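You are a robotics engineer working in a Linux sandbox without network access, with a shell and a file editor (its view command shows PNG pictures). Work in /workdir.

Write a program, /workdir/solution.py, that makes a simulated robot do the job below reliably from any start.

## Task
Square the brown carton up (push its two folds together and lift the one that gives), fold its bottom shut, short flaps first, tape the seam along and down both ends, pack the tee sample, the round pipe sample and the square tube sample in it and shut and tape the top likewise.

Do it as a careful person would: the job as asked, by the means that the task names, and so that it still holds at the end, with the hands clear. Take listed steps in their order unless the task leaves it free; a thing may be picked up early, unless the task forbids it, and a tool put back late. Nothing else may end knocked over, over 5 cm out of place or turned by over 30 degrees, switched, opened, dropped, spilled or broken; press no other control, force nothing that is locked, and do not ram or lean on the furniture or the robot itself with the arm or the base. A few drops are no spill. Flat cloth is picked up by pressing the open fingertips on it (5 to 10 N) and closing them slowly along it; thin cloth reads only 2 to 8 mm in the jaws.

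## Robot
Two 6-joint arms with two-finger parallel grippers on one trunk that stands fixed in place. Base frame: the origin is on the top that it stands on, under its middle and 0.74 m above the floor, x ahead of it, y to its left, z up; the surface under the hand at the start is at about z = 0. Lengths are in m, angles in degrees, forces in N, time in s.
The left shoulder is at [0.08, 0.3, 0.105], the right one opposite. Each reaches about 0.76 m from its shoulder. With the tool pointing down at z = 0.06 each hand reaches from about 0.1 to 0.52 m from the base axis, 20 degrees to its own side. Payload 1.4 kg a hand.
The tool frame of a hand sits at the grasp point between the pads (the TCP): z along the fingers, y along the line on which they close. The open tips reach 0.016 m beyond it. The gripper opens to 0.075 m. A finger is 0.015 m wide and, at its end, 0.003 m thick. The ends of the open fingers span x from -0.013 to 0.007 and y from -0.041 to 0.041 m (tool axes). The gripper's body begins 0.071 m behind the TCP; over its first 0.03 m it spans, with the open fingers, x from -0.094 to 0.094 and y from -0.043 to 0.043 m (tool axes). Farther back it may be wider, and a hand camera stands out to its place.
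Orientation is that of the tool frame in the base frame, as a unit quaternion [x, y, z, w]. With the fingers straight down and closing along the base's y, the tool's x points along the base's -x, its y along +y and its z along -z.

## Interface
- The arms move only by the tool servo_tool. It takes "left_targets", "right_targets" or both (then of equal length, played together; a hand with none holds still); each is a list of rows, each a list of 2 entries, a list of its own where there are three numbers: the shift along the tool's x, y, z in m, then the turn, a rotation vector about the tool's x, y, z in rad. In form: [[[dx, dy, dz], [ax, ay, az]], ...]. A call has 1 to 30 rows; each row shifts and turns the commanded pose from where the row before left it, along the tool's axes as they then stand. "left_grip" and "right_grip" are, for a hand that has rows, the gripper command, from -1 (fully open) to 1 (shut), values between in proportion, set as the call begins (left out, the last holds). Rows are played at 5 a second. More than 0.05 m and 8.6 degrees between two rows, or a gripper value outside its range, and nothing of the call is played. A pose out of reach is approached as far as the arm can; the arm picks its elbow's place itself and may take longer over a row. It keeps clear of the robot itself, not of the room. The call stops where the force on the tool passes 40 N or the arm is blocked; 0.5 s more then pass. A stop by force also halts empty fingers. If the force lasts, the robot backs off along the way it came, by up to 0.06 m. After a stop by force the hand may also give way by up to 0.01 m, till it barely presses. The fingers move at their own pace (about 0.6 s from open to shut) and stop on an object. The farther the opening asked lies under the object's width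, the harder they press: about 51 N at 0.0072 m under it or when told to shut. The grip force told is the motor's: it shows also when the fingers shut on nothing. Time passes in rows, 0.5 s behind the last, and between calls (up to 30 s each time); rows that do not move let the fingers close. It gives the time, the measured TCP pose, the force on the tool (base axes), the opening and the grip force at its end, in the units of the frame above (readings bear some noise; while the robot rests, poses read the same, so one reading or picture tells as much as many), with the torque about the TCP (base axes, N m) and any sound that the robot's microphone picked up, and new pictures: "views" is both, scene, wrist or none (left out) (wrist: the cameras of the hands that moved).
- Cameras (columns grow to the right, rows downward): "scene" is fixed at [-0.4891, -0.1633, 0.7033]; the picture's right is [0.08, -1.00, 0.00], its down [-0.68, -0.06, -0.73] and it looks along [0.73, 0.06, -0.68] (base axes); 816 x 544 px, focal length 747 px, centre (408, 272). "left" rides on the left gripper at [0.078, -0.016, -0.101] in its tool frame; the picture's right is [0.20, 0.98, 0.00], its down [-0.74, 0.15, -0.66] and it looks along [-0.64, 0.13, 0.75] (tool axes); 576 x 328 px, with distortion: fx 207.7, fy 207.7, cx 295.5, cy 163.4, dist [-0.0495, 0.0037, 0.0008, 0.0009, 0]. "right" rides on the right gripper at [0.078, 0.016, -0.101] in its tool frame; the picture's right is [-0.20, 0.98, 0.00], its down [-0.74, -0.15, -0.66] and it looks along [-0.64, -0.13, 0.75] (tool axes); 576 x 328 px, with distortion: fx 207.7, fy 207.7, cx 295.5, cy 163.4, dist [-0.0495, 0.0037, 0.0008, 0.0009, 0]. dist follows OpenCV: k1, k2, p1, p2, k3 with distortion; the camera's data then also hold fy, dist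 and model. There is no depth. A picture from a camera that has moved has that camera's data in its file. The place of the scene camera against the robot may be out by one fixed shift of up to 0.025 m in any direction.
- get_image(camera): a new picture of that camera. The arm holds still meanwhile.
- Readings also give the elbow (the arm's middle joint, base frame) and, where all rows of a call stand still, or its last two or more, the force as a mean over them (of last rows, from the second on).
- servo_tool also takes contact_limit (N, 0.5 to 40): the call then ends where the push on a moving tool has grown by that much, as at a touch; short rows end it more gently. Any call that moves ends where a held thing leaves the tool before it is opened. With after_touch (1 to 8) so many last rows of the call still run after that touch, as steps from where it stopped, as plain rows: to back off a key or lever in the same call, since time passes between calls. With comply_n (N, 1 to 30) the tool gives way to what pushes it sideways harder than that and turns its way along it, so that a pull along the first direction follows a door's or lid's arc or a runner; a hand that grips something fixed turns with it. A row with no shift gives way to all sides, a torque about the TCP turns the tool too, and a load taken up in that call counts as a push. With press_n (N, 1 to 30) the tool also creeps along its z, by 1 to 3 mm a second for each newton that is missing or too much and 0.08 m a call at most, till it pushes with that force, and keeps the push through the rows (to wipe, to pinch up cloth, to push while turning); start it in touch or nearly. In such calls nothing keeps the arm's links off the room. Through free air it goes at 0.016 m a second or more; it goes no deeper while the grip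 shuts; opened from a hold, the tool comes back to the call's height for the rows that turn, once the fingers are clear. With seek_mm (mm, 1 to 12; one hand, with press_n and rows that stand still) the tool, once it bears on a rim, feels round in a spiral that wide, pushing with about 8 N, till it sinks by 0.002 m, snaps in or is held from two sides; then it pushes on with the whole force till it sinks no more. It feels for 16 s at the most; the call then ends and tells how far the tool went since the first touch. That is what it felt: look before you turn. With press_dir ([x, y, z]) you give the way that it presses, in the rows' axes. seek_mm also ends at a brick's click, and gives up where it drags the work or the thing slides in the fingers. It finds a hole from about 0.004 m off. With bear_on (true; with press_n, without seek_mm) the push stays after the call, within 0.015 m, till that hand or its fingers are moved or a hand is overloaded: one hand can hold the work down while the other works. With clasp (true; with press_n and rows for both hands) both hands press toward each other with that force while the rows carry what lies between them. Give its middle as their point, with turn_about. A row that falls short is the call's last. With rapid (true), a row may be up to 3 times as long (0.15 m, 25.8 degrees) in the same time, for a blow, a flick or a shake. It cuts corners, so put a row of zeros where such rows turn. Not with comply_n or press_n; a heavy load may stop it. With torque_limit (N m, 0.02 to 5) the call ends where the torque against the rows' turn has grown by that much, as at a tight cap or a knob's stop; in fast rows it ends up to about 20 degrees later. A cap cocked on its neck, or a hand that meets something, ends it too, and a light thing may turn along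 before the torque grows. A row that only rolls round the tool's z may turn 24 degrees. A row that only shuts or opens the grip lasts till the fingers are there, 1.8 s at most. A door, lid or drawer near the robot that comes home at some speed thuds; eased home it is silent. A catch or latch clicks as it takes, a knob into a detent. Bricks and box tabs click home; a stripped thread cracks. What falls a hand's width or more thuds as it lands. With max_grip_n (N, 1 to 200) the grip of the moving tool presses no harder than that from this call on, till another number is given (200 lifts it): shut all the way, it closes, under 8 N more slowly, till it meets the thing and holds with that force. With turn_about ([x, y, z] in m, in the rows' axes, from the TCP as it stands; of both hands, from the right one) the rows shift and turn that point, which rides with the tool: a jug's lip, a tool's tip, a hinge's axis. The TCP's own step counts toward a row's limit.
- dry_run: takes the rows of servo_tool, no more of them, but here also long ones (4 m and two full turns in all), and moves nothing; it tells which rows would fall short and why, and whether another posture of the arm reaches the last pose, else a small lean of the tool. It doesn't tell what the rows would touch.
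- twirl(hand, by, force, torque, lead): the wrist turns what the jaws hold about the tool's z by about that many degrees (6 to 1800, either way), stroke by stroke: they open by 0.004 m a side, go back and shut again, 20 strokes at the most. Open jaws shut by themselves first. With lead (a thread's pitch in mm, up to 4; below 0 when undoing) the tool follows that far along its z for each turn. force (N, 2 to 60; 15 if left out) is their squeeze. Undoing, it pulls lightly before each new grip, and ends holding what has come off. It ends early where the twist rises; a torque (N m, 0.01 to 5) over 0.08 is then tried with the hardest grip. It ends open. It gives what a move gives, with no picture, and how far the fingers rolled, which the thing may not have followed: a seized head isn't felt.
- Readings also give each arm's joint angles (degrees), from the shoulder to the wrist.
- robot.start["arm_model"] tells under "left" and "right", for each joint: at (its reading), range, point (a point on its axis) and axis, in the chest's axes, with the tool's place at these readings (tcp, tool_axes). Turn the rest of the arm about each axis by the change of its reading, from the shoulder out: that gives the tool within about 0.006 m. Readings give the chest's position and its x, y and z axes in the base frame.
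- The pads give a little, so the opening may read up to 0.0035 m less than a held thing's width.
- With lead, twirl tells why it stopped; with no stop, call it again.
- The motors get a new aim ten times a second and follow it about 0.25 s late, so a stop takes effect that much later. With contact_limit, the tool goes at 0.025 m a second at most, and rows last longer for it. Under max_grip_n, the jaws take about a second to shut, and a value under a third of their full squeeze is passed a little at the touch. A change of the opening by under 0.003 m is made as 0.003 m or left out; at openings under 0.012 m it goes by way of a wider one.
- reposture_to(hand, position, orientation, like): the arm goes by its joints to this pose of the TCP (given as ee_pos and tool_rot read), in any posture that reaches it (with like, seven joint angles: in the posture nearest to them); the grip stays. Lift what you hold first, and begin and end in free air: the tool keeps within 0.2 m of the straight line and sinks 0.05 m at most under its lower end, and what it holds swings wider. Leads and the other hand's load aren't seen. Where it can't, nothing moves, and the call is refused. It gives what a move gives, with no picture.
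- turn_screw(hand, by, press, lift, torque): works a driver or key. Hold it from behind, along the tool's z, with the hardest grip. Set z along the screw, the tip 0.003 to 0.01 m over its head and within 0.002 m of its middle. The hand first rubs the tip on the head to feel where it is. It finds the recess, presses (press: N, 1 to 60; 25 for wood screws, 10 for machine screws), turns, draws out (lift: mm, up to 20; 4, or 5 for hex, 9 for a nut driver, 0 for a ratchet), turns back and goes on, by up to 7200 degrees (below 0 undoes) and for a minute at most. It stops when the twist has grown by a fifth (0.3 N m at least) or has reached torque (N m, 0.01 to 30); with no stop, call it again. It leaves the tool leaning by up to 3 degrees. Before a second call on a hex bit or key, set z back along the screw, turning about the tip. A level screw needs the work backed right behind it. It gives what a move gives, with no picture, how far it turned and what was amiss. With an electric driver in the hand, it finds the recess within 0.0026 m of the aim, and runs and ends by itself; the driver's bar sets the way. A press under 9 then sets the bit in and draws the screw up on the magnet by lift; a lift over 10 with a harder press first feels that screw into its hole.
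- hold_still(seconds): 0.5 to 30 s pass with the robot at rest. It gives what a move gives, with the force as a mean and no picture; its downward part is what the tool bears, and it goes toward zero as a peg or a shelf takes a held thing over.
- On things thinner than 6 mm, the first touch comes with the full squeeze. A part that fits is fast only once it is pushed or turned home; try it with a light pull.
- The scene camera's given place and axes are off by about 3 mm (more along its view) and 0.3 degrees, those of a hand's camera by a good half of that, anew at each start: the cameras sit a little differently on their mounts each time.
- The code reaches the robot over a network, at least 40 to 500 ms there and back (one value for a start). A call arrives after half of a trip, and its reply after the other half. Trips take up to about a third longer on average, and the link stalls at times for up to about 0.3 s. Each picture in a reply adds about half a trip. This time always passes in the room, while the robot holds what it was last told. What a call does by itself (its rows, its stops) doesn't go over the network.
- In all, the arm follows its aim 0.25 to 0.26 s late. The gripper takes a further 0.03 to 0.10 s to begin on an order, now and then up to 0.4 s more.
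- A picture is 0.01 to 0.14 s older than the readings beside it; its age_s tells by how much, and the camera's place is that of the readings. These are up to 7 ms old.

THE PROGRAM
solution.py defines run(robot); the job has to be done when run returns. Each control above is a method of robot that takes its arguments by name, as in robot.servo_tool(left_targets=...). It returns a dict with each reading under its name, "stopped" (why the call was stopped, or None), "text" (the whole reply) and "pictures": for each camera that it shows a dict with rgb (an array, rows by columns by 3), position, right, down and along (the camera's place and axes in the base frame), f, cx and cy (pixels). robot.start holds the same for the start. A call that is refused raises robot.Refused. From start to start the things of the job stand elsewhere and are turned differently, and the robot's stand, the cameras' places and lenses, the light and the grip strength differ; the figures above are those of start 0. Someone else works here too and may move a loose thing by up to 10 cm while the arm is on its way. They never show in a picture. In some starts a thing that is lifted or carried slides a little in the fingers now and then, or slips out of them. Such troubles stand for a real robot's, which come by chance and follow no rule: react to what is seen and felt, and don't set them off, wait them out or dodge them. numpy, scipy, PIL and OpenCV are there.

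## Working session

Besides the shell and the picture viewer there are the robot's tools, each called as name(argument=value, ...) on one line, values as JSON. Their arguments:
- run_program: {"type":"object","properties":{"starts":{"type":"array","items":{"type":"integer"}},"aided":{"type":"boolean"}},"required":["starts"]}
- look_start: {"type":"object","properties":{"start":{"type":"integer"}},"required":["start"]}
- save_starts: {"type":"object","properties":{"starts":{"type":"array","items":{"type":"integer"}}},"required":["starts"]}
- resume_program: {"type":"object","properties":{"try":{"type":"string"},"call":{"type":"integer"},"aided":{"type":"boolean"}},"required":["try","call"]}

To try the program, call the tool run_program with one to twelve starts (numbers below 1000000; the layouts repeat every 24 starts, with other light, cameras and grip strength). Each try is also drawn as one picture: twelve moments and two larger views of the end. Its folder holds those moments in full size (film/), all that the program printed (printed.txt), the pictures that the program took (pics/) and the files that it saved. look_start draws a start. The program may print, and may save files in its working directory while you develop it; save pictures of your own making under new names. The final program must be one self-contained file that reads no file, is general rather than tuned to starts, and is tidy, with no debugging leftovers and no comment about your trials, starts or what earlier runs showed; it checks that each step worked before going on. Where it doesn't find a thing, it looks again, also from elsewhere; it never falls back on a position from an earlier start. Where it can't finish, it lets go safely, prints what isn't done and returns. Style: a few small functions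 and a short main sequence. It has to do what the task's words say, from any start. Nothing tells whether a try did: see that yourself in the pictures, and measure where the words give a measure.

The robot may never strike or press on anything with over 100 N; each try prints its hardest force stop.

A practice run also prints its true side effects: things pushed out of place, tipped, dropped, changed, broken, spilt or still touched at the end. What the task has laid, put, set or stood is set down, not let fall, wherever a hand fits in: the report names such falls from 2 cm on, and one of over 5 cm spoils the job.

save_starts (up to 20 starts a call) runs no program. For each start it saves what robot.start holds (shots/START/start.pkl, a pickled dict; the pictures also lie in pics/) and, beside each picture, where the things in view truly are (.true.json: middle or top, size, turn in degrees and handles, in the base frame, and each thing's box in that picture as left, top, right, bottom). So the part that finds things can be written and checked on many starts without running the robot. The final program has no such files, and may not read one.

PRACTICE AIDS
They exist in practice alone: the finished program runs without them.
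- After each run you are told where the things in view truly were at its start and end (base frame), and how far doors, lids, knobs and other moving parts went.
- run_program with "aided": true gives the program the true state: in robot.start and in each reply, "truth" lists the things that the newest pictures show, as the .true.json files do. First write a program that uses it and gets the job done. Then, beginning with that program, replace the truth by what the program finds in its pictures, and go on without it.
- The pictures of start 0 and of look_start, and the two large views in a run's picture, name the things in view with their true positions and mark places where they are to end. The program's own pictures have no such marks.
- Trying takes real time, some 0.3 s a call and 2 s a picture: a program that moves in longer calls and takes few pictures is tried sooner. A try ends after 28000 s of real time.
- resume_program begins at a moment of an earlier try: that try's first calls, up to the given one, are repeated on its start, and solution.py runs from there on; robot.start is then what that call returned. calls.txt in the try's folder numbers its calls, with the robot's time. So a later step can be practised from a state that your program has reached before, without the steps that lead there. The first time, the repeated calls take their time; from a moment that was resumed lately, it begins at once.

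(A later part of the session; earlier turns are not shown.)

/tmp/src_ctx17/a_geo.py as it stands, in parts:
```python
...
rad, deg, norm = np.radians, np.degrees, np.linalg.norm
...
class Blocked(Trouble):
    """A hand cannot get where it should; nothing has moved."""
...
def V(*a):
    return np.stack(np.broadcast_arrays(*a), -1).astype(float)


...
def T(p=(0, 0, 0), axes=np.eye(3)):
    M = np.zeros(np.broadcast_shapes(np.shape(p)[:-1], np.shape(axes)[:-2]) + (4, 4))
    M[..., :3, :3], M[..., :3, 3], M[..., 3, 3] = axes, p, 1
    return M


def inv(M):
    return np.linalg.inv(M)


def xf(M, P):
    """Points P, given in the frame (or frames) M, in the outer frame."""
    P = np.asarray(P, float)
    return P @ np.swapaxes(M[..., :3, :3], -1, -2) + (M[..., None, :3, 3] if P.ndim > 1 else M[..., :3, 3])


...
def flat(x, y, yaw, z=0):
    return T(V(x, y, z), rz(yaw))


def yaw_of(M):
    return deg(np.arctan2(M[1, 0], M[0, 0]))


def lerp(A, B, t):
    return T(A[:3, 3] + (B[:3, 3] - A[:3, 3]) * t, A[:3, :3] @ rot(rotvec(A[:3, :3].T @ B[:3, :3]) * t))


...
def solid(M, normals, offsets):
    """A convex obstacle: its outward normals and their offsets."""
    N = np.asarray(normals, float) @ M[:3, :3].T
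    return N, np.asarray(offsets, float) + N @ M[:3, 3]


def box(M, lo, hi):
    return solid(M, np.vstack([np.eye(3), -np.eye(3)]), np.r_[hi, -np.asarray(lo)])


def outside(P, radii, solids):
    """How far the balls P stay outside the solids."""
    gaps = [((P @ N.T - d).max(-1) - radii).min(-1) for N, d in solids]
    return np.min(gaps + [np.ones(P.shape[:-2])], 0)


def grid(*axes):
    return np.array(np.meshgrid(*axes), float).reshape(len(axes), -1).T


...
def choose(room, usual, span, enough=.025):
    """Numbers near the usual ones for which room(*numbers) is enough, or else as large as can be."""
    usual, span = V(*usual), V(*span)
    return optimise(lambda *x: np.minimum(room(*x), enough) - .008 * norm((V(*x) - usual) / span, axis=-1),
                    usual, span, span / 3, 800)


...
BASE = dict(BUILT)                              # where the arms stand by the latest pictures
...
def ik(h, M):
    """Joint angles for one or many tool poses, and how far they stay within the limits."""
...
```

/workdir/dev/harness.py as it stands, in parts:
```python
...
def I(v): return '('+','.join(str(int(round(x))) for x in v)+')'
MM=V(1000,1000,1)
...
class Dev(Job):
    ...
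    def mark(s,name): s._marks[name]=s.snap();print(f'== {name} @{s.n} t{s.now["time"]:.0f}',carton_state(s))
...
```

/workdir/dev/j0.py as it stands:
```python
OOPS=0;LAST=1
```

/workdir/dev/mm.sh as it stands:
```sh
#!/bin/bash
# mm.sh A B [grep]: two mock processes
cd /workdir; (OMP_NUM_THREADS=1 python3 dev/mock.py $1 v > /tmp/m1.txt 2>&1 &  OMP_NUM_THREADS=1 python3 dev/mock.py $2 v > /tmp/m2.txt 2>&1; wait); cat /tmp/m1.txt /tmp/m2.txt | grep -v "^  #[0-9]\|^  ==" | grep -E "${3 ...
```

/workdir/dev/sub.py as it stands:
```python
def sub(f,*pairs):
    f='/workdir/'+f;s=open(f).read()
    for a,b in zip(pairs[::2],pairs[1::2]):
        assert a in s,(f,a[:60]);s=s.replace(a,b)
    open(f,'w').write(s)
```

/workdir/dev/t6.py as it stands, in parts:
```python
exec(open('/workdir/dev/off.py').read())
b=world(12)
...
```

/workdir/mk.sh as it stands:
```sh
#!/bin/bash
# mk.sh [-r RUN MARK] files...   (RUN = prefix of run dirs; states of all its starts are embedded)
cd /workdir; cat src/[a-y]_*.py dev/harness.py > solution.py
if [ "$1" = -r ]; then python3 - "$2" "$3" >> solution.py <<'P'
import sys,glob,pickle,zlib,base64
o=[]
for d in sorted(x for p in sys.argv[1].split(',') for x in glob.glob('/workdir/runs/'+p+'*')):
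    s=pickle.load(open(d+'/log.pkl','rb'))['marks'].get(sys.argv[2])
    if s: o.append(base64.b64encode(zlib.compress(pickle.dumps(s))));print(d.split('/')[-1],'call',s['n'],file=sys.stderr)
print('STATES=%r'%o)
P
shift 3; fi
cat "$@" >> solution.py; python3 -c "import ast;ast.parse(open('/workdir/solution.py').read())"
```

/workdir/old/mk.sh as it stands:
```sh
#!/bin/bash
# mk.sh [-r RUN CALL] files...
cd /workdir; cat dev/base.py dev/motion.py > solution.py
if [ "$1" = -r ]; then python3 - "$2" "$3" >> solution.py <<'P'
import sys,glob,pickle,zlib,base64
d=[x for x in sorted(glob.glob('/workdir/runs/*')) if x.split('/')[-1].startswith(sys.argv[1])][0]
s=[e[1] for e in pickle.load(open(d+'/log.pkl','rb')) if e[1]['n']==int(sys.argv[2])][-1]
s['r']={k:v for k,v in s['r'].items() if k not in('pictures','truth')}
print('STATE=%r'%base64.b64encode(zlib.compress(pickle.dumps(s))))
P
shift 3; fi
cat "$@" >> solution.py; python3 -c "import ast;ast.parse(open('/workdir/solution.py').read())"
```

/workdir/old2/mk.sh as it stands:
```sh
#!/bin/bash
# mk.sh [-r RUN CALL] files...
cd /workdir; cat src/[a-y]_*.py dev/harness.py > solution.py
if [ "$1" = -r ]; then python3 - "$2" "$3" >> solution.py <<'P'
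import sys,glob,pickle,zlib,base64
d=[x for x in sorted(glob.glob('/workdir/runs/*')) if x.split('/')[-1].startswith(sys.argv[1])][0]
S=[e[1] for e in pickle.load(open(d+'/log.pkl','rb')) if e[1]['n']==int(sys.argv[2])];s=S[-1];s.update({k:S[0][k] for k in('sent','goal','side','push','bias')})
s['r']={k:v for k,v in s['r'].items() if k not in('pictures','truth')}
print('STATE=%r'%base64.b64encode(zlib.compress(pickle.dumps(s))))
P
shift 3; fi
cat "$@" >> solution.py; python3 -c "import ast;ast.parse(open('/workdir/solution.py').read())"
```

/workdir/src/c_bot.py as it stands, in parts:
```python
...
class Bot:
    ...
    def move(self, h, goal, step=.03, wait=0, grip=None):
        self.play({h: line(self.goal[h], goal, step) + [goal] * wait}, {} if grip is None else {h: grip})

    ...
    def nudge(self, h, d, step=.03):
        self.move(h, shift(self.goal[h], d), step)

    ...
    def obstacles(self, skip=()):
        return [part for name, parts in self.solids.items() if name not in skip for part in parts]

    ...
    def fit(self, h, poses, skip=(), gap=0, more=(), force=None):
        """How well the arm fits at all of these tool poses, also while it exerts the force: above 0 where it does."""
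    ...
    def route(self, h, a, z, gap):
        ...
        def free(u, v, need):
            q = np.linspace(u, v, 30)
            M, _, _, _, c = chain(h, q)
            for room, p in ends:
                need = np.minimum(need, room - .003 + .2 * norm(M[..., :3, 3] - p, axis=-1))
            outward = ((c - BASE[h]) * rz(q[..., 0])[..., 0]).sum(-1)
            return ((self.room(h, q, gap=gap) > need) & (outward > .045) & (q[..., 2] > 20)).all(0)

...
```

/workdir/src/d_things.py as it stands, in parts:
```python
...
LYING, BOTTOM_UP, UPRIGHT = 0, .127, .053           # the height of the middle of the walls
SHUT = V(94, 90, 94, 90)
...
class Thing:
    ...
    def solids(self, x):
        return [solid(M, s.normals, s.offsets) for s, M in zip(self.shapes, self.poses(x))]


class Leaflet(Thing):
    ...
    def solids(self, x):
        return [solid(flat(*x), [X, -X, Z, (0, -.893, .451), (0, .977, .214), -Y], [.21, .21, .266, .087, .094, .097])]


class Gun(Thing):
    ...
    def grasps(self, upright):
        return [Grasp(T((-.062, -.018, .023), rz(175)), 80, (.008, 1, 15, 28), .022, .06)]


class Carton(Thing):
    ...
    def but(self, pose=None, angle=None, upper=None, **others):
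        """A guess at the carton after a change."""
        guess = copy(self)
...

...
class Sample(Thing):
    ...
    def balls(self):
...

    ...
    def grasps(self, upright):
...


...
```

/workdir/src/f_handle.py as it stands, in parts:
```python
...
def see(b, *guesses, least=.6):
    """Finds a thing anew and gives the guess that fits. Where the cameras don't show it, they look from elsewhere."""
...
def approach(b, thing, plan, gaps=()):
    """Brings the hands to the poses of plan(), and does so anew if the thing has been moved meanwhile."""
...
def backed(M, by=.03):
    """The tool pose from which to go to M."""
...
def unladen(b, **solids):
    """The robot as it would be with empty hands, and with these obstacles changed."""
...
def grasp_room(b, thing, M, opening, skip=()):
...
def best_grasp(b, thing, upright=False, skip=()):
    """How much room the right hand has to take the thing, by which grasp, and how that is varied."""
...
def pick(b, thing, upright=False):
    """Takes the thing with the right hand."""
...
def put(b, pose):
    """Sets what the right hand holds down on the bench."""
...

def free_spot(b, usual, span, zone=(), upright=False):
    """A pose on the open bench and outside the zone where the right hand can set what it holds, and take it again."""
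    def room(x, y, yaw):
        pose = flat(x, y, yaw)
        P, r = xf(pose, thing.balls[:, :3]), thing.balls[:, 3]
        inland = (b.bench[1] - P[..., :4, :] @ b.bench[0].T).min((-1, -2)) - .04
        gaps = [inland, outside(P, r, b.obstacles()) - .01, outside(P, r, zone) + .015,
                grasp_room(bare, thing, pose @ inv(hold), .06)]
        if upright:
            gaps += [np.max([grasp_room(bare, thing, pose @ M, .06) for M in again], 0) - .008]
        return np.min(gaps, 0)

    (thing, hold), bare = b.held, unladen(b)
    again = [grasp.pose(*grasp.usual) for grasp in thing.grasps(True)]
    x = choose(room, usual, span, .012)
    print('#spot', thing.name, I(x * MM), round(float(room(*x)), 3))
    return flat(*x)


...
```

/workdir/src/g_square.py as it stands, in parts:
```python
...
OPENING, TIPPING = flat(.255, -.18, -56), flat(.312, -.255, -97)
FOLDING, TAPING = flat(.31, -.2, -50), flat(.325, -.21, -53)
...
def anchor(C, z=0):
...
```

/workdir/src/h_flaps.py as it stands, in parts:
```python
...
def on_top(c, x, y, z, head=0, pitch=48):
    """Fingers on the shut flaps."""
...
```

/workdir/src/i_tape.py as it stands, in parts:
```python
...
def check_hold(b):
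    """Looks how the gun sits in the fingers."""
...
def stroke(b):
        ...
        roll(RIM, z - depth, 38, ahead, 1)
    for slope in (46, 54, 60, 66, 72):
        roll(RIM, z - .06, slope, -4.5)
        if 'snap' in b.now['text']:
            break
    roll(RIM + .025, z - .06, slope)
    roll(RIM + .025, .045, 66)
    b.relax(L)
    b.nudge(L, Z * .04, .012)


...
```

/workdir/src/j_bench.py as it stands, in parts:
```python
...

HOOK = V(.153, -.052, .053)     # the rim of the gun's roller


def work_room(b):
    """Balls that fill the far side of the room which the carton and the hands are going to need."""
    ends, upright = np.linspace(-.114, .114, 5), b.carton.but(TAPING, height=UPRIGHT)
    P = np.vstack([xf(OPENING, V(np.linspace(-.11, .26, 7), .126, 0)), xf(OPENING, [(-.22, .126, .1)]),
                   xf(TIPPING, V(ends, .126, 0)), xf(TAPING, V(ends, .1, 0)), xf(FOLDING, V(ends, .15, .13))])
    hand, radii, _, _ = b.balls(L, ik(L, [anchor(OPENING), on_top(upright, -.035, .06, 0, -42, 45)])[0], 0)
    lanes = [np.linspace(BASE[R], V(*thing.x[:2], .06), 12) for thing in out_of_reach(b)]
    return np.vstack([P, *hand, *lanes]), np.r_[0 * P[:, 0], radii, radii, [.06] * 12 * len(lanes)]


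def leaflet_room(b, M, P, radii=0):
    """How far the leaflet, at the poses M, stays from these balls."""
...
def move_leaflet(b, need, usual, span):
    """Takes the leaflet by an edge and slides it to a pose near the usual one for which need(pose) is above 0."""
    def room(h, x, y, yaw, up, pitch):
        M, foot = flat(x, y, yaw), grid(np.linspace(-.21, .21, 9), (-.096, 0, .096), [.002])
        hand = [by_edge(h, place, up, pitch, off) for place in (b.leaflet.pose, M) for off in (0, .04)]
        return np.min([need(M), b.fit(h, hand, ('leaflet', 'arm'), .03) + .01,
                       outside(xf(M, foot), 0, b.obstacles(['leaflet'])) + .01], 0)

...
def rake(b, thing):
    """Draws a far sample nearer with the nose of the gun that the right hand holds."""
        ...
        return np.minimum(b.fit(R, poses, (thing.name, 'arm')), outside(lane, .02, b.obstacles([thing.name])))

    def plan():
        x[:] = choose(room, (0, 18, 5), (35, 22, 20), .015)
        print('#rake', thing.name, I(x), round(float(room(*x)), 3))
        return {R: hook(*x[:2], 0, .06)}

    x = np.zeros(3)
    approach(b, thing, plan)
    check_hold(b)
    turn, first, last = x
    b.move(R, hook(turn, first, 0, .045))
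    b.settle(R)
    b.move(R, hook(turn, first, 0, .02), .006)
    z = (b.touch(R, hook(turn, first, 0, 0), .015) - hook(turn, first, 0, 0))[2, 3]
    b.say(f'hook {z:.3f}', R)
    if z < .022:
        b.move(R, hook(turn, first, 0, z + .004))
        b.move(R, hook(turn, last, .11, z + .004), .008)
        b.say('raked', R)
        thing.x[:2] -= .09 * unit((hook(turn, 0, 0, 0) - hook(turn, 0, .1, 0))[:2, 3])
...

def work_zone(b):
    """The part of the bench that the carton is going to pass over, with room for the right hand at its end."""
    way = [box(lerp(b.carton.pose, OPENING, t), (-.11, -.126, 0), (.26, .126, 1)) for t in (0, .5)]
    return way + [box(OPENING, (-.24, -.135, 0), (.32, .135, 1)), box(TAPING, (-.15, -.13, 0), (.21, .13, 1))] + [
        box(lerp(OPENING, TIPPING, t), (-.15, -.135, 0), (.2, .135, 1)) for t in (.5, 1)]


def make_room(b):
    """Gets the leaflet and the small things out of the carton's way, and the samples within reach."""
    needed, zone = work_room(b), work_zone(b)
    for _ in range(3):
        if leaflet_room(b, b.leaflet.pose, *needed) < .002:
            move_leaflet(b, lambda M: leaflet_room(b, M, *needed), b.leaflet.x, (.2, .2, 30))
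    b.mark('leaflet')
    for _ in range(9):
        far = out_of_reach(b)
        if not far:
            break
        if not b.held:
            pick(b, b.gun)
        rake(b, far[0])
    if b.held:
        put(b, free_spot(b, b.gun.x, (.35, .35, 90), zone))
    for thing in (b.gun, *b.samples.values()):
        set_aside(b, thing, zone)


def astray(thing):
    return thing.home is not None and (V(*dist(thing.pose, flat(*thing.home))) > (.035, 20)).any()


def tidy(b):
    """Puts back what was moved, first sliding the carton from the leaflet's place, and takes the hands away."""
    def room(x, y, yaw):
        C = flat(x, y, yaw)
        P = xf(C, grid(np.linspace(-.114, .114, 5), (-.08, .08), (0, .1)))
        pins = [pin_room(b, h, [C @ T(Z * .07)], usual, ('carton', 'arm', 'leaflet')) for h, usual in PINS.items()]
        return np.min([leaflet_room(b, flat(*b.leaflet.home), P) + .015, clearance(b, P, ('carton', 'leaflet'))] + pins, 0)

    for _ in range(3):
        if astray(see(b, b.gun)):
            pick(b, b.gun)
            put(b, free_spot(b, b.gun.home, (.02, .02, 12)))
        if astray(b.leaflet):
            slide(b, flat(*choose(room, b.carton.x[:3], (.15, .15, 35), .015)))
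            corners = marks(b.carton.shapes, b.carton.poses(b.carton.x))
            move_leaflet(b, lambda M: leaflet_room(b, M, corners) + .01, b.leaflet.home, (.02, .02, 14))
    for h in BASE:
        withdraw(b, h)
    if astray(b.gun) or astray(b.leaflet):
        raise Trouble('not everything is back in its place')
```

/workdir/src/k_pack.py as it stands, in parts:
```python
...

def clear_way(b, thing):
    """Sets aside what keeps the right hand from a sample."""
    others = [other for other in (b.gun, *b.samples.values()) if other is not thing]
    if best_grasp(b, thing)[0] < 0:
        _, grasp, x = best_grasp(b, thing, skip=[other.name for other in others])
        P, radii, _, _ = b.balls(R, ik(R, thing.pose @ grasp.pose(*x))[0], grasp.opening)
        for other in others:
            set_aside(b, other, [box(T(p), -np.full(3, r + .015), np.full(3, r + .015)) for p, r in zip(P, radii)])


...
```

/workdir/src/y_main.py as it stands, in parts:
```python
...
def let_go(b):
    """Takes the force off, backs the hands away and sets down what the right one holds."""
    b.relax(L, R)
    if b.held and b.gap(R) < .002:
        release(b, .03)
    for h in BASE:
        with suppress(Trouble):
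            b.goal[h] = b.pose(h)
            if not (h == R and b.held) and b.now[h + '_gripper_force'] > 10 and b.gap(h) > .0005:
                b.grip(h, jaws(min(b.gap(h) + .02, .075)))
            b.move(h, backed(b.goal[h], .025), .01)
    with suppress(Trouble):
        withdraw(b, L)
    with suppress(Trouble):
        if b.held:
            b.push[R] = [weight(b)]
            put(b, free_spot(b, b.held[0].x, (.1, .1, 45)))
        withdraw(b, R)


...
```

```bash
cd /workdir && python3 - <<'E'
import sys;sys.path.insert(0,'/workdir/dev')
from sub import sub
import re
s=open('src/j_bench.py').read()
def cut(name,new=''):
    global s
    s,n=re.subn(r'def '+name+r'\(.*?\n\n\n',lambda m:new+'\n\n' if new else '',s,count=1,flags=re.S);assert n
cut('work_room');cut('out_of_reach');cut('work_zone')
cut('make_room','''def work_zone(b):
    """The part of the bench that the carton is going to pass over, with room for the right hand at its end."""
    way = [box(lerp(b.carton.pose, OPENING, t), (-.11, -.126, 0), (.26, .126, 1)) for t in (.1, .5)]
    return way + [box(OPENING, (-.14, -.135, 0), (.32, .135, 1)), box(TAPING, (-.15, -.13, 0), (.21, .115, 1))] + [
        box(lerp(OPENING, TIPPING, t), (-.12, -.135, 0), (.2, .135, 1)) for t in (.5, 1)]


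def distance(thing):
    return norm(thing.x[:2] - BASE[R][:2])


def out_of_reach(b):
    """The samples that lie too far off for the right hand, the nearest first."""
    return [thing for thing in sorted(b.samples.values(), key=distance)
            if distance(thing) > .53 and best_grasp(unladen(b), thing, skip=(Gun.name, *b.samples))[0] < .002]


def arm_room(b):
    """Balls that fill the arms where they come near the leaflet: at the carton, and out at the samples."""
    hands = [(L, anchor(OPENING)), (L, on_top(b.carton.but(TAPING, height=UPRIGHT), -.035, .06, 0, -42, 45))]
    lanes = []
    for thing in b.samples.values():
        room, grasp, x = best_grasp(b, thing, skip=list(b.solids))
        if room < .002:
            lanes.append((np.linspace(BASE[R], V(*thing.x[:2], .06), 12), [.06] * 12))
        elif distance(thing) > .45:
            hands.append((R, thing.pose @ grasp.pose(*x)))
    return [np.concatenate(part) for part in zip(*[b.balls(h, ik(h, M)[0], 0)[:2] for h, M in hands], *lanes)]


def make_room(b):
    """Gets the leaflet and the small things out of the carton's way, and the samples within reach."""
    def need(M):
        return np.minimum(leaflet_room(b, M, *arms), outside(xf(M, FOOT), 0, zone) + .009)

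    arms, zone = arm_room(b), work_zone(b)
    for least in (.002, -.012):
        if need(b.leaflet.pose) < least:
            move_leaflet(b, need, b.leaflet.x, (.3, .3, 35))
    b.mark('leaflet')
    draw_near(b, zone)
    set_aside(b, b.gun, zone)
    zone.append(solid(T(), [-Y], [.12]))
    for thing in sorted(b.samples.values(), key=distance):
        if within(thing, zone[:-1]) or best_grasp(foreseen(b), thing, skip=(Gun.name, *b.samples))[0] < .002:
            bring_closer(b, thing, zone)
''')
s=s.replace('''def work_zone(b):''','''def draw_near(b, zone=()):
    """Rakes the samples till the right hand reaches them all."""
    for _ in range(9):
        for thing in out_of_reach(b)[:1]:
            if not b.held:
                pick(b, b.gun)
            rake(b, thing)
            break
        else:
            break
    if b.held:
        put(b, free_spot(b, b.gun.x, (.35, .35, 90), zone)[0])


def foreseen(b):
    """The robot as it will be when the carton stands open for packing."""
    carton = b.carton if b.carton.height == UPRIGHT else b.carton.but(FOLDING, 90, np.zeros(4), height=UPRIGHT, lower=SHUT)
    return unladen(b, carton=carton.solids(carton.x))


def bring_closer(b, thing, zone=()):
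    """Sets a sample down outside the zone, if possible where it can be taken straight from above."""
    others = [other for other in (b.gun, *b.samples.values()) if other is not thing]
    if best_grasp(b, thing)[0] < 0:
        _, grasp, x = best_grasp(b, thing, skip=[other.name for other in others])
        P, radii, _, _ = b.balls(R, ik(R, thing.pose @ grasp.pose(*x))[0], grasp.opening)
        for other in others:
            set_aside(b, other, [*zone, *[box(T(p), [-r - .015] * 3, [r + .015] * 3) for p, r in zip(P, radii)]])
    pick(b, thing)
    usual, later = (.46, -.37, yaw_of(b.pose(R) @ b.held[1])), foreseen(b)
    for again in ([g.pose(*g.usual) for g in thing.grasps(True)], [inv(b.held[1])]):
        spot, room = free_spot(b, usual, (.25, .35, 90), zone, lambda pose: np.max(
            [grasp_room(later, thing, pose @ M, .06) for M in again], 0) - .006)
        if room > 0:
            break
    put(b, spot)
    see(b, thing, least=.5)


def work_zone(b):''')
s=s.replace("HOOK = V(","FOOT = grid(np.linspace(-.21, .21, 9), (-.096, 0, .096), [.002])     # of the leaflet\nHOOK = V(")
s=s.replace("M, foot = flat(x, y, yaw), grid(np.linspace(-.21, .21, 9), (-.096, 0, .096), [.002])","M = flat(x, y, yaw)").replace("xf(M, foot)","xf(M, FOOT)")
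s=s.replace("put(b, free_spot(b, b.gun.home, (.02, .02, 12)))","put(b, free_spot(b, b.gun.home, (.02, .02, 12))[0])")
s=s.replace("""    approach(b, thing, plan)
    check_hold(b)
""","""    approach(b, thing, plan)
    if room(*x) < -.01:
        raise Blocked(f'no room to draw the {thing.name} nearer')
    check_hold(b)
""")
open('src/j_bench.py','w').write(s)
s=open('src/k_pack.py').read();cut('clear_way');open('src/k_pack.py','w').write(s)
sub('src/k_pack.py',"""        clear_way(b, thing)
        pick(b, thing)
        place = b.pose(R) @ b.held[1]
        put(b, free_spot(b, (.42, -.42, yaw_of(place)), (.2, .3, 90), upright=True))
""","""        draw_near(b)
        bring_closer(b, thing)
""")
sub('src/i_tape.py',"(.02, .02, 12)))","(.02, .02, 12))[0])")
sub('src/y_main.py',"(.1, .1, 45)))","(.1, .1, 45))[0])")
s=open('src/f_handle.py').read();s=s[:s.index('def free_spot')]+'''def free_spot(b, usual, span, zone=(), need=lambda pose: 1):
    """A pose on the open bench and outside the zone where the right hand can set what it holds, and the room there."""
    def room(x, y, yaw):
        pose = flat(x, y, yaw)
        P, r = xf(pose, thing.balls[:, :3]), thing.balls[:, 3]
        inland = (b.bench[1] - P[..., :4, :] @ b.bench[0].T).min((-1, -2)) - .045
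        return np.minimum(need(pose), np.min([inland, outside(P, r, b.obstacles()) - .01, outside(P, r, zone) + .015,
                                              grasp_room(bare, thing, pose @ inv(hold), .06)], 0))

    (thing, hold), bare = b.held, unladen(b)
    x = choose(room, usual, span, .012)
    print('#spot', thing.name, I(x * MM), round(float(room(*x)), 3))
    return flat(*x), room(*x)


def within(thing, zone):
    return outside(xf(thing.pose, thing.balls[:, :3]), thing.balls[:, 3], zone) < -.012


def set_aside(b, thing, zone):
    """Moves the thing out of the zone, if it lies there."""
    if within(thing, zone):
        pick(b, thing)
        place = b.pose(R) @ b.held[1]
        put(b, free_spot(b, (*place[:2, 3], yaw_of(place)), (.35, .35, 90), zone)[0])
        see(b, thing, least=.5)
''';open('src/f_handle.py','w').write(s)
E
./mk.sh dev/j0.py; time dev/mm.sh 1,2,4,9,10,11,0 12,13,16,17,19,20,22,23 "START|spot|rake|leaflet|TROUBLE|Error|grasp.*-0"
```

```text
START 1 20s: #grasp gun (-1,0,95,27) -0.005; #rake tube (0,18,5) 0.059; #rake tube (0,18,5) 0.059; #spot gun (424,-564,40) 0.013; #spot pipe (255,-481,139) 0.013; #spot tee (302,-570,121) 0.013;
START 2 15s: #leaflet left (432,39,-30,106,16) 0.005; #rake tube (-3,18,0) 0.015; #spot gun (389,-560,40) 0.012;
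START 4 14s: #leaflet left (413,98,-44,184,26) 0.012; #spot gun (392,-559,39) 0.012; #spot pipe (258,-476,-138) 0.013;
START 9 8s: #leaflet left (373,56,-25,109,15) -0.003; TROUBLE #12 the left hand cannot reach there ['make_room:2039', 'move_leaflet:1902', 'approach:1151', 'bring:1130'];
START 10 5s: #spot pipe (353,-554,-10) 0.013;
START 11 6s: #spot pipe (222,-655,124) 0.013;
START 0 10s: #spot gun (387,-557,33) 0.013; #spot tube (264,-485,-13) 0.002;
START 12 29s: #leaflet left (429,106,-47,162,23) 0.019; #rake tube (0,18,5) 0.034; #rake tee (0,18,5) 0.042; #rake pipe (-35,29,5) 0.004; #spot gun (401,-557,36) 0.012; #spot tee (488,-176,129) 0.006;
START 13 19s: #leaflet left (494,-10,-45,108,27) 0.02; #rake tube (0,18,5) 0.038; #spot gun (381,-567,43) 0.013; #spot tee (222,-471,-5) 0.012;
START 16 17s: #leaflet left (442,43,-46,170,18) 0.02; #grasp gun (-1,0,95,27) -0.005; #rake tube (0,18,5) 0.026; #rake tube (0,18,5) 0.027; #spot gun (442,-562,36) 0.012; #spot pipe (269,-487,-150) 0.012;
START 17 11s: #rake tee (-29,22,5) 0.015; #spot gun (406,-560,37) 0.012; #spot pipe (260,-476,161) 0.012;
START 19 13s: #leaflet left (445,18,-47,138,18) 0.021; #spot gun (391,-556,38) 0.012; #spot pipe (277,-501,51) 0.013;
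START 20 15s: #leaflet left (387,75,-24,117,17) 0.016; #rake tube (-16,20,3) 0.015; #rake tube (3,18,5) 0.015; #spot gun (390,-560,42) 0.012; #spot pipe (273,-493,-18) 0.01;
START 22 8s: #spot pipe (380,-515,-5) 0.013;
START 23 12s: #leaflet left (435,39,-40,190,28) 0.008; #rake tee (-6,26,5) 0.015; #spot gun (393,-556,36) 0.012;
real	2m4.795s
user	3m6.651s
sys	0m12.889s
```

```bash
cd /workdir && python3 - <<'E'
import sys;sys.path.insert(0,'/workdir/dev')
from sub import sub
import re
s=open('src/j_bench.py').read()
s=re.sub(r'    way = \[box\(lerp\(b.carton.pose, OPENING.*?\n\n\n',lambda m:'''    def area(M, x0, x1, y0, y1):
        return box(M, (x0, y0, -1), (x1, y1, 1))

    flats = [lerp(b.carton.pose, OPENING, t) for t in (.2, .6, 1)]
    tubes = [lerp(OPENING, TIPPING, t) for t in (.5, 1)] + [FOLDING, TAPING]
    return ([area(M, -.12, .265, -.13, .13) for M in flats] + [area(OPENING, .2, .32, -.1, .06)]
            + [area(M, -.12, .12, -.13, .13) for M in tubes] + [area(M, 0, .2, -.07, .07) for M in tubes])


''',s,count=1,flags=re.S)
open('src/j_bench.py','w').write(s)
sub('src/j_bench.py',"""        return np.min([need(M), b.fit(h, hand, ('leaflet', 'arm'), .03) + .01,
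                       outside(xf(M, FOOT), 0, b.obstacles(['leaflet'])) + .01], 0)""",
"""        return np.min([need(M), b.fit(h, hand, ('leaflet', 'arm'), .03) * 5 + .01,
                       outside(xf(M, FOOT), 0, b.obstacles(['leaflet'])) * 5], 0)""",
"outside(xf(M, FOOT), 0, zone) + .009)","outside(xf(M, FOOT), 0, zone) + .006)",
"(.46, -.37, yaw_of","(.5, -.35, yaw_of",
"FOOT = grid(np.linspace(-.21, .21, 9), (-.096, 0, .096), [.002])","FOOT = grid(np.linspace(-.21, .21, 15), (-.096, 0, .096), [.015])")
E
./mk.sh dev/j0.py; time dev/mm.sh 1,2,4,9,10,11,0 12,13,17,19,20,22,23 "START|spot|rake|leaflet|TROUBLE|Error|grasp.*-0"
```

```text
START 1 17s: #grasp gun (-1,0,95,27) -0.005; #rake tube (0,18,5) 0.059; #rake tube (0,18,5) 0.059; #spot gun (433,-564,38) 0.012; #spot pipe (273,-494,159) 0.012; #spot tee (292,-589,134) 0.012;
START 2 11s: #leaflet left (429,55,-31,70,28) 0.007; #rake tube (-3,18,0) 0.015; #spot gun (401,-547,33) 0.012;
START 4 12s: #leaflet left (415,94,-47,185,24) 0.011; #spot gun (391,-559,41) 0.012; #spot pipe (265,-486,-125) 0.012;
START 9 14s: #leaflet left (385,47,-29,140,25) -0.011; #spot gun (392,-557,40) 0.012; #spot pipe (282,-499,-110) 0.013;
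START 10 8s: #leaflet left (479,63,-67,101,14) 0.018; #spot pipe (354,-553,-13) 0.012;
START 11 10s: #leaflet left (469,41,-62,168,13) 0.013; #spot pipe (440,-476,177) 0.012;
START 0 14s: #leaflet left (453,74,-47,203,19) 0.022; #spot gun (400,-546,32) 0.012; #spot tube (496,-182,-49) 0.004;
START 12 23s: #leaflet left (434,110,-46,173,22) 0.021; #rake tube (0,18,5) 0.034; #rake tee (0,18,5) 0.042; #rake pipe (-35,29,5) 0.004; #spot gun (417,-553,31) 0.013; #spot tee (485,-163,131) 0.005;
START 13 13s: #leaflet left (457,37,-45,113,20) 0.023; #rake tube (0,18,5) 0.038; #spot gun (382,-568,44) 0.013;
START 17 13s: #rake tee (-29,22,5) 0.015; #spot gun (425,-535,39) 0.012; #spot pipe (271,-487,185) 0.014;
START 19 14s: #leaflet left (448,25,-50,142,15) 0.02; #spot gun (387,-563,43) 0.012; #spot pipe (283,-502,51) 0.014;
START 20 18s: #leaflet left (384,86,-23,113,19) 0.021; #rake tube (-16,20,3) 0.015; #rake tube (3,18,5) 0.015; #spot gun (394,-556,39) 0.012; #spot pipe (274,-483,-35) 0.01;
START 22 5s: #leaflet right (440,84,-119,61,28) -0.077; TROUBLE #13 the right hand cannot reach there ['make_room:2043', 'move_leaflet:1902', 'approach:1151', 'bring:1130'];
START 23 13s: #leaflet left (402,57,-49,190,28) 0.003; #rake tee (-6,26,5) 0.015; #spot gun (385,-560,38) 0.013;
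real	1m38.695s
user	2m51.377s
sys	0m10.509s
```

```bash
cd /workdir && sed -i 's/for least in (.002, -.012):/for least in (-.007, -.015):/' src/j_bench.py && echo "OOPS=0" > dev/j0.py; ./mk.sh dev/j0.py; time dev/mm.sh 12 0 "START|spot|rake|leaflet|TROUBLE|Error|File|grasp|aside|room|reach|way|stop|pins|packed"
```

```text
START 12 77s: ! room #0 left -0.014; #leaflet left (434,110,-46,173,22) 0.021; ! room #15 left -0.006; ! room #16 left -0.006; ! room #18 left -0.006; #grasp gun (0,0,85,4) 0.006; #rake tube (0,18,5) 0.034; #rake tee (0,18,5) 0.042; #rake pipe (-35,29,5) 0.004; #spot gun (417,-553,31) 0.013; #grasp tee (18,28,35,12) 0.004; #spot tee (485,-163,131) 0.005; #pins {'left': ('(-2,37,-99)', 0.02), 'right': ('(136,27,33)', 0.016)}; #way right (26,63,6) 0.015; #stop left (0,12,0) 0.032; #way right (26,63,6) 0.015; #stop left (0,12,0) 0.032; #way left (-3,57,1) 0.015; #stop right (120,31,21) 0.001; #way left (-3,57,1) 0.015; #stop right (120,31,21) 0.001; #way right (101,71,76) 0.004; #stop left (0,-10,0) 0.006; #way right (101,71,76) 0.004; #stop left (0,-10,0) 0.006; #way right (31,69,5) 0.008; #way right (31,69,5) 0.008; #way left (0,40,0) 0.02; #stop right (83,35,64) 0.015; #way left (0,40,0) 0.02; #stop right (83,35,64) 0.015; #way right (76,37,22) 0.015; #way right (76,37,22) 0.015; #pins {'left': ('(0,20,0)', 0.024), 'right': ('(128,31,-173)', 0.012)}; #grasp gun (0,0,80,0) 0.006; #aside (-48,40); ! reach left (-47,50,14,81,38,41) -1.0 3 4; TROUBLE #420 no free way for the left hand ['tape:1863', 'withdraw:1114', 'travel:753'];
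START 0 66s: #grasp gun (0,0,80,0) 0.012; #spot gun (401,-547,32) 0.012; #grasp tube (-18,-28,35,-2) 0.002; #spot tube (291,-493,22) 0.004; #pins {'left': ('(32,37,-51)', 0.017), 'right': ('(141,32,41)', 0.017)}; #way right (26,63,6) 0.015; #stop left (0,12,0) 0.032; #way right (26,63,6) 0.015; #stop left (0,12,0) 0.032; #way left (-3,57,1) 0.015; #stop right (120,31,21) 0.001; #way left (-3,57,1) 0.015; #stop right (120,31,21) 0.001; #way right (101,71,76) 0.004; #stop left (0,-10,0) 0.006; #way right (101,71,76) 0.004; #stop left (0,-10,0) 0.006; #way right (31,69,5) 0.008; #way right (31,69,5) 0.008; #way left (0,40,0) 0.02; #stop right (83,35,64) 0.015; #way left (0,40,0) 0.02; #stop right (83,35,64) 0.015; #way right (76,37,22) 0.015; #way right (76,37,22) 0.015; #pins {'left': ('(0,20,0)', 0.024), 'right': ('(128,30,-175)', 0.012)}; #grasp gun (0,0,80,0) 0.012; #aside (-48,40); ! reach left (-47,50,14,81,38,41) -1.0 3 4; TROUBLE #388 no free way for the left hand ['tape:1863', 'withdraw:1114', 'travel:753'];
real	1m17.921s
user	2m11.783s
sys	0m10.158s
```

```bash
cd /workdir && python3 - <<'E'
import sys;sys.path.insert(0,'/workdir/dev')
from sub import sub
sub('src/i_tape.py',"    b.nudge(L, Z * .04, .012)\n","    b.move(L, backed(b.goal[L], .022), .012)\n")
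sub('src/c_bot.py',"(q[..., 2] > 20)","(q[..., 2] > min(21, a[2], z[2]) - 1)")
sub('src/j_bench.py',"skip=(Gun.name, *b.samples))[0] < .002]","skip=(Gun.name, *b.samples))[0] < .007]","        if room < .002:\n","        if room < .007:\n")
E
./mk.sh dev/j0.py; time dev/mm.sh 12 10 "START|spot|rake|leaflet|TROUBLE|Error|File|grasp|aside|room|reach|packed"
```

```text
START 12 186s: ! room #0 left -0.014; #leaflet left (434,110,-46,173,22) 0.021; ! room #15 left -0.006; ! room #16 left -0.006; ! room #18 left -0.006; #grasp gun (0,0,85,4) 0.006; #rake tube (0,18,5) 0.034; #rake tee (0,18,5) 0.042; #rake tee (0,18,5) 0.027; #rake pipe (-35,29,5) 0.004; #spot gun (419,-553,30) 0.013; #grasp gun (0,0,81,1) 0.006; #aside (-48,40); #spot gun (409,-546,29) 0.011; #grasp gun (0,0,80,0) 0.01; #rake pipe (-11,6,-3) 0.013; #rake pipe (4,-4,2) 0.004; #spot gun (399,-550,32) 0.012; #grasp tee (-1,24,117,-1) 0.011; #spot tee (355,-423,57) 0.012; #grasp tee (0,0,90,0) 0.012; #grasp pipe (0,-53,91,0) 0.011; #grasp tube (7,28,40,6) 0.011; #spot tube (268,-417,-68) 0.013; #grasp tube (0,0,90,0) 0.012; #grasp gun (0,0,80,0) 0.012; #aside (-48,40); #spot gun (451,-470,49) 0.01; #leaflet left (465,17,-43,164,17) 0.022; ! room #871 left -0.035; The carton is packed and taped.;
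START 10 154s: #leaflet left (479,63,-67,101,14) 0.018; #grasp pipe (0,0,90,0) 0.012; #spot pipe (354,-553,-13) 0.012; #grasp gun (0,0,80,0) 0.012; #aside (-48,40); #spot gun (132,-520,5) 0.012; #grasp tee (0,1,79,0) 0.012; #spot tee (481,-373,103) 0.012; #grasp tee (0,0,90,0) 0.012; #grasp pipe (0,0,90,0) 0.012; #grasp tube (0,0,84,0) 0.012; #grasp gun (0,0,80,0) 0.012; #aside (-48,40); #spot gun (144,-523,5) 0.043; #leaflet left (493,-245,-98,115,15) 0.017; ! room #797 left -0.074; The carton is packed and taped.;
real	3m6.164s
user	5m8.177s
sys	0m24.718s
```

```bash
cd /workdir && ls src dev && cat mk.sh && wc -l src/*.py && cat src/y_main.py
```

```text
dev:
base.py
cal.py
cal2.py
cal3.py
cart.py
col.pkl
crop.py
fitcol.py
fitcol2.py
gun.py
gun2.py
gunhist.py
gunplan.py
gz.py
harness.py
hist.py
j0.py
j1.py
j2.py
j3.py
j4.py
j5.py
j6.py
j7.py
kin.py
last.py
layouts.pkl
lib.py
mm.sh
mock.py
mock_more.py
mont.py
motion.py
off.py
p.sh
p1.py
p10.py
p11.py
p12.py
p13.py
p14.py
p15.py
p16.py
p17.py
p18.py
p19.py
p2.py
p20.py
p21.py
p22.py
p23.py
p24.py
p25.py
p26.py
p27.py
p28.py
p29.py
p3.py
p30.py
p31.py
p32.py
p4.py
p5.py
p6.py
p7.py
p8.py
p9.py
pr.sh
rect.py
scan5.py
scan6.py
scan7.py
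scan8.py
show.py
sub.py
t.py
t1.py
t2.py
t3.py
t4.py
t5.py
t6.py
tools.py
top.py
up.py
vis.py

src:
a_geo.py
b_see.py
c_bot.py
d_things.py
e_survey.py
f_handle.py
g_square.py
h_flaps.py
i_tape.py
j_bench.py
k_pack.py
y_main.py
#!/bin/bash
# mk.sh [-r RUN MARK] files...   (RUN = prefix of run dirs; states of all its starts are embedded)
cd /workdir; cat src/[a-y]_*.py dev/harness.py > solution.py
if [ "$1" = -r ]; then python3 - "$2" "$3" >> solution.py <<'P'
import sys,glob,pickle,zlib,base64
o=[]
for d in sorted(x for p in sys.argv[1].split(',') for x in glob.glob('/workdir/runs/'+p+'*')):
    s=pickle.load(open(d+'/log.pkl','rb'))['marks'].get(sys.argv[2])
    if s: o.append(base64.b64encode(zlib.compress(pickle.dumps(s))));print(d.split('/')[-1],'call',s['n'],file=sys.stderr)
print('STATES=%r'%o)
P
shift 3; fi
cat "$@" >> solution.py; python3 -c "import ast;ast.parse(open('/workdir/solution.py').read())"
  277 src/a_geo.py
  203 src/b_see.py
  298 src/c_bot.py
  207 src/d_things.py
  120 src/e_survey.py
  180 src/f_handle.py
  271 src/g_square.py
  154 src/h_flaps.py
  158 src/i_tape.py
  208 src/j_bench.py
   41 src/k_pack.py
   55 src/y_main.py
 2172 total


# ---------------------------------------------------------------- the job

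STEPS = (('finding the things', survey), ('making room', make_room), ('squaring the carton up', square_up),
         ('turning it bottom up', turn_bottom_up), ('folding its bottom', shut), ('taping its bottom', tape),
         ('turning it upright', turn_upright), ('packing the tee', lambda b: pack(b, Tee)),
         ('packing the pipe', lambda b: pack(b, Pipe)), ('packing the tube', lambda b: pack(b, Tube)),
         ('folding its top', shut), ('taping its top', tape), ('putting things back', tidy))


def let_go(b):
    """Takes the force off, backs the hands away and sets down what the right one holds."""
    b.relax(L, R)
    if b.held and b.gap(R) < .002:
        release(b, .03)
    for h in BASE:
        with suppress(Trouble):
            b.goal[h] = b.pose(h)
            if not (h == R and b.held) and b.now[h + '_gripper_force'] > 10 and b.gap(h) > .0005:
                b.grip(h, jaws(min(b.gap(h) + .02, .075)))
            b.move(h, backed(b.goal[h], .025), .01)
    with suppress(Trouble):
        withdraw(b, L)
    with suppress(Trouble):
        if b.held:
            b.push[R] = [weight(b)]
            put(b, free_spot(b, b.held[0].x, (.1, .1, 45))[0])
        withdraw(b, R)


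def attempt(b, step):
    """Does a step, up to three times over; gives the last trouble if it never worked."""
    for again in range(3):
        try:
            if again and step is not survey:
                b.carton = see(b, b.carton)
            return step(b)
        except Trouble as why:
            trouble = why
            b.oops(why)
            let_go(b)
    return trouble


def job(b):
    for i, (name, step) in enumerate(STEPS):
        if i < b.done: continue
        trouble = attempt(b, step)
        if trouble:
            print(f'Not done: {", ".join(name for name, _ in STEPS[i:])} ({trouble}).')
            return
        b.done = i + 1; b.mark(f's{i}')
        if i == b.last: return
    print('The carton is packed and taped.')
```

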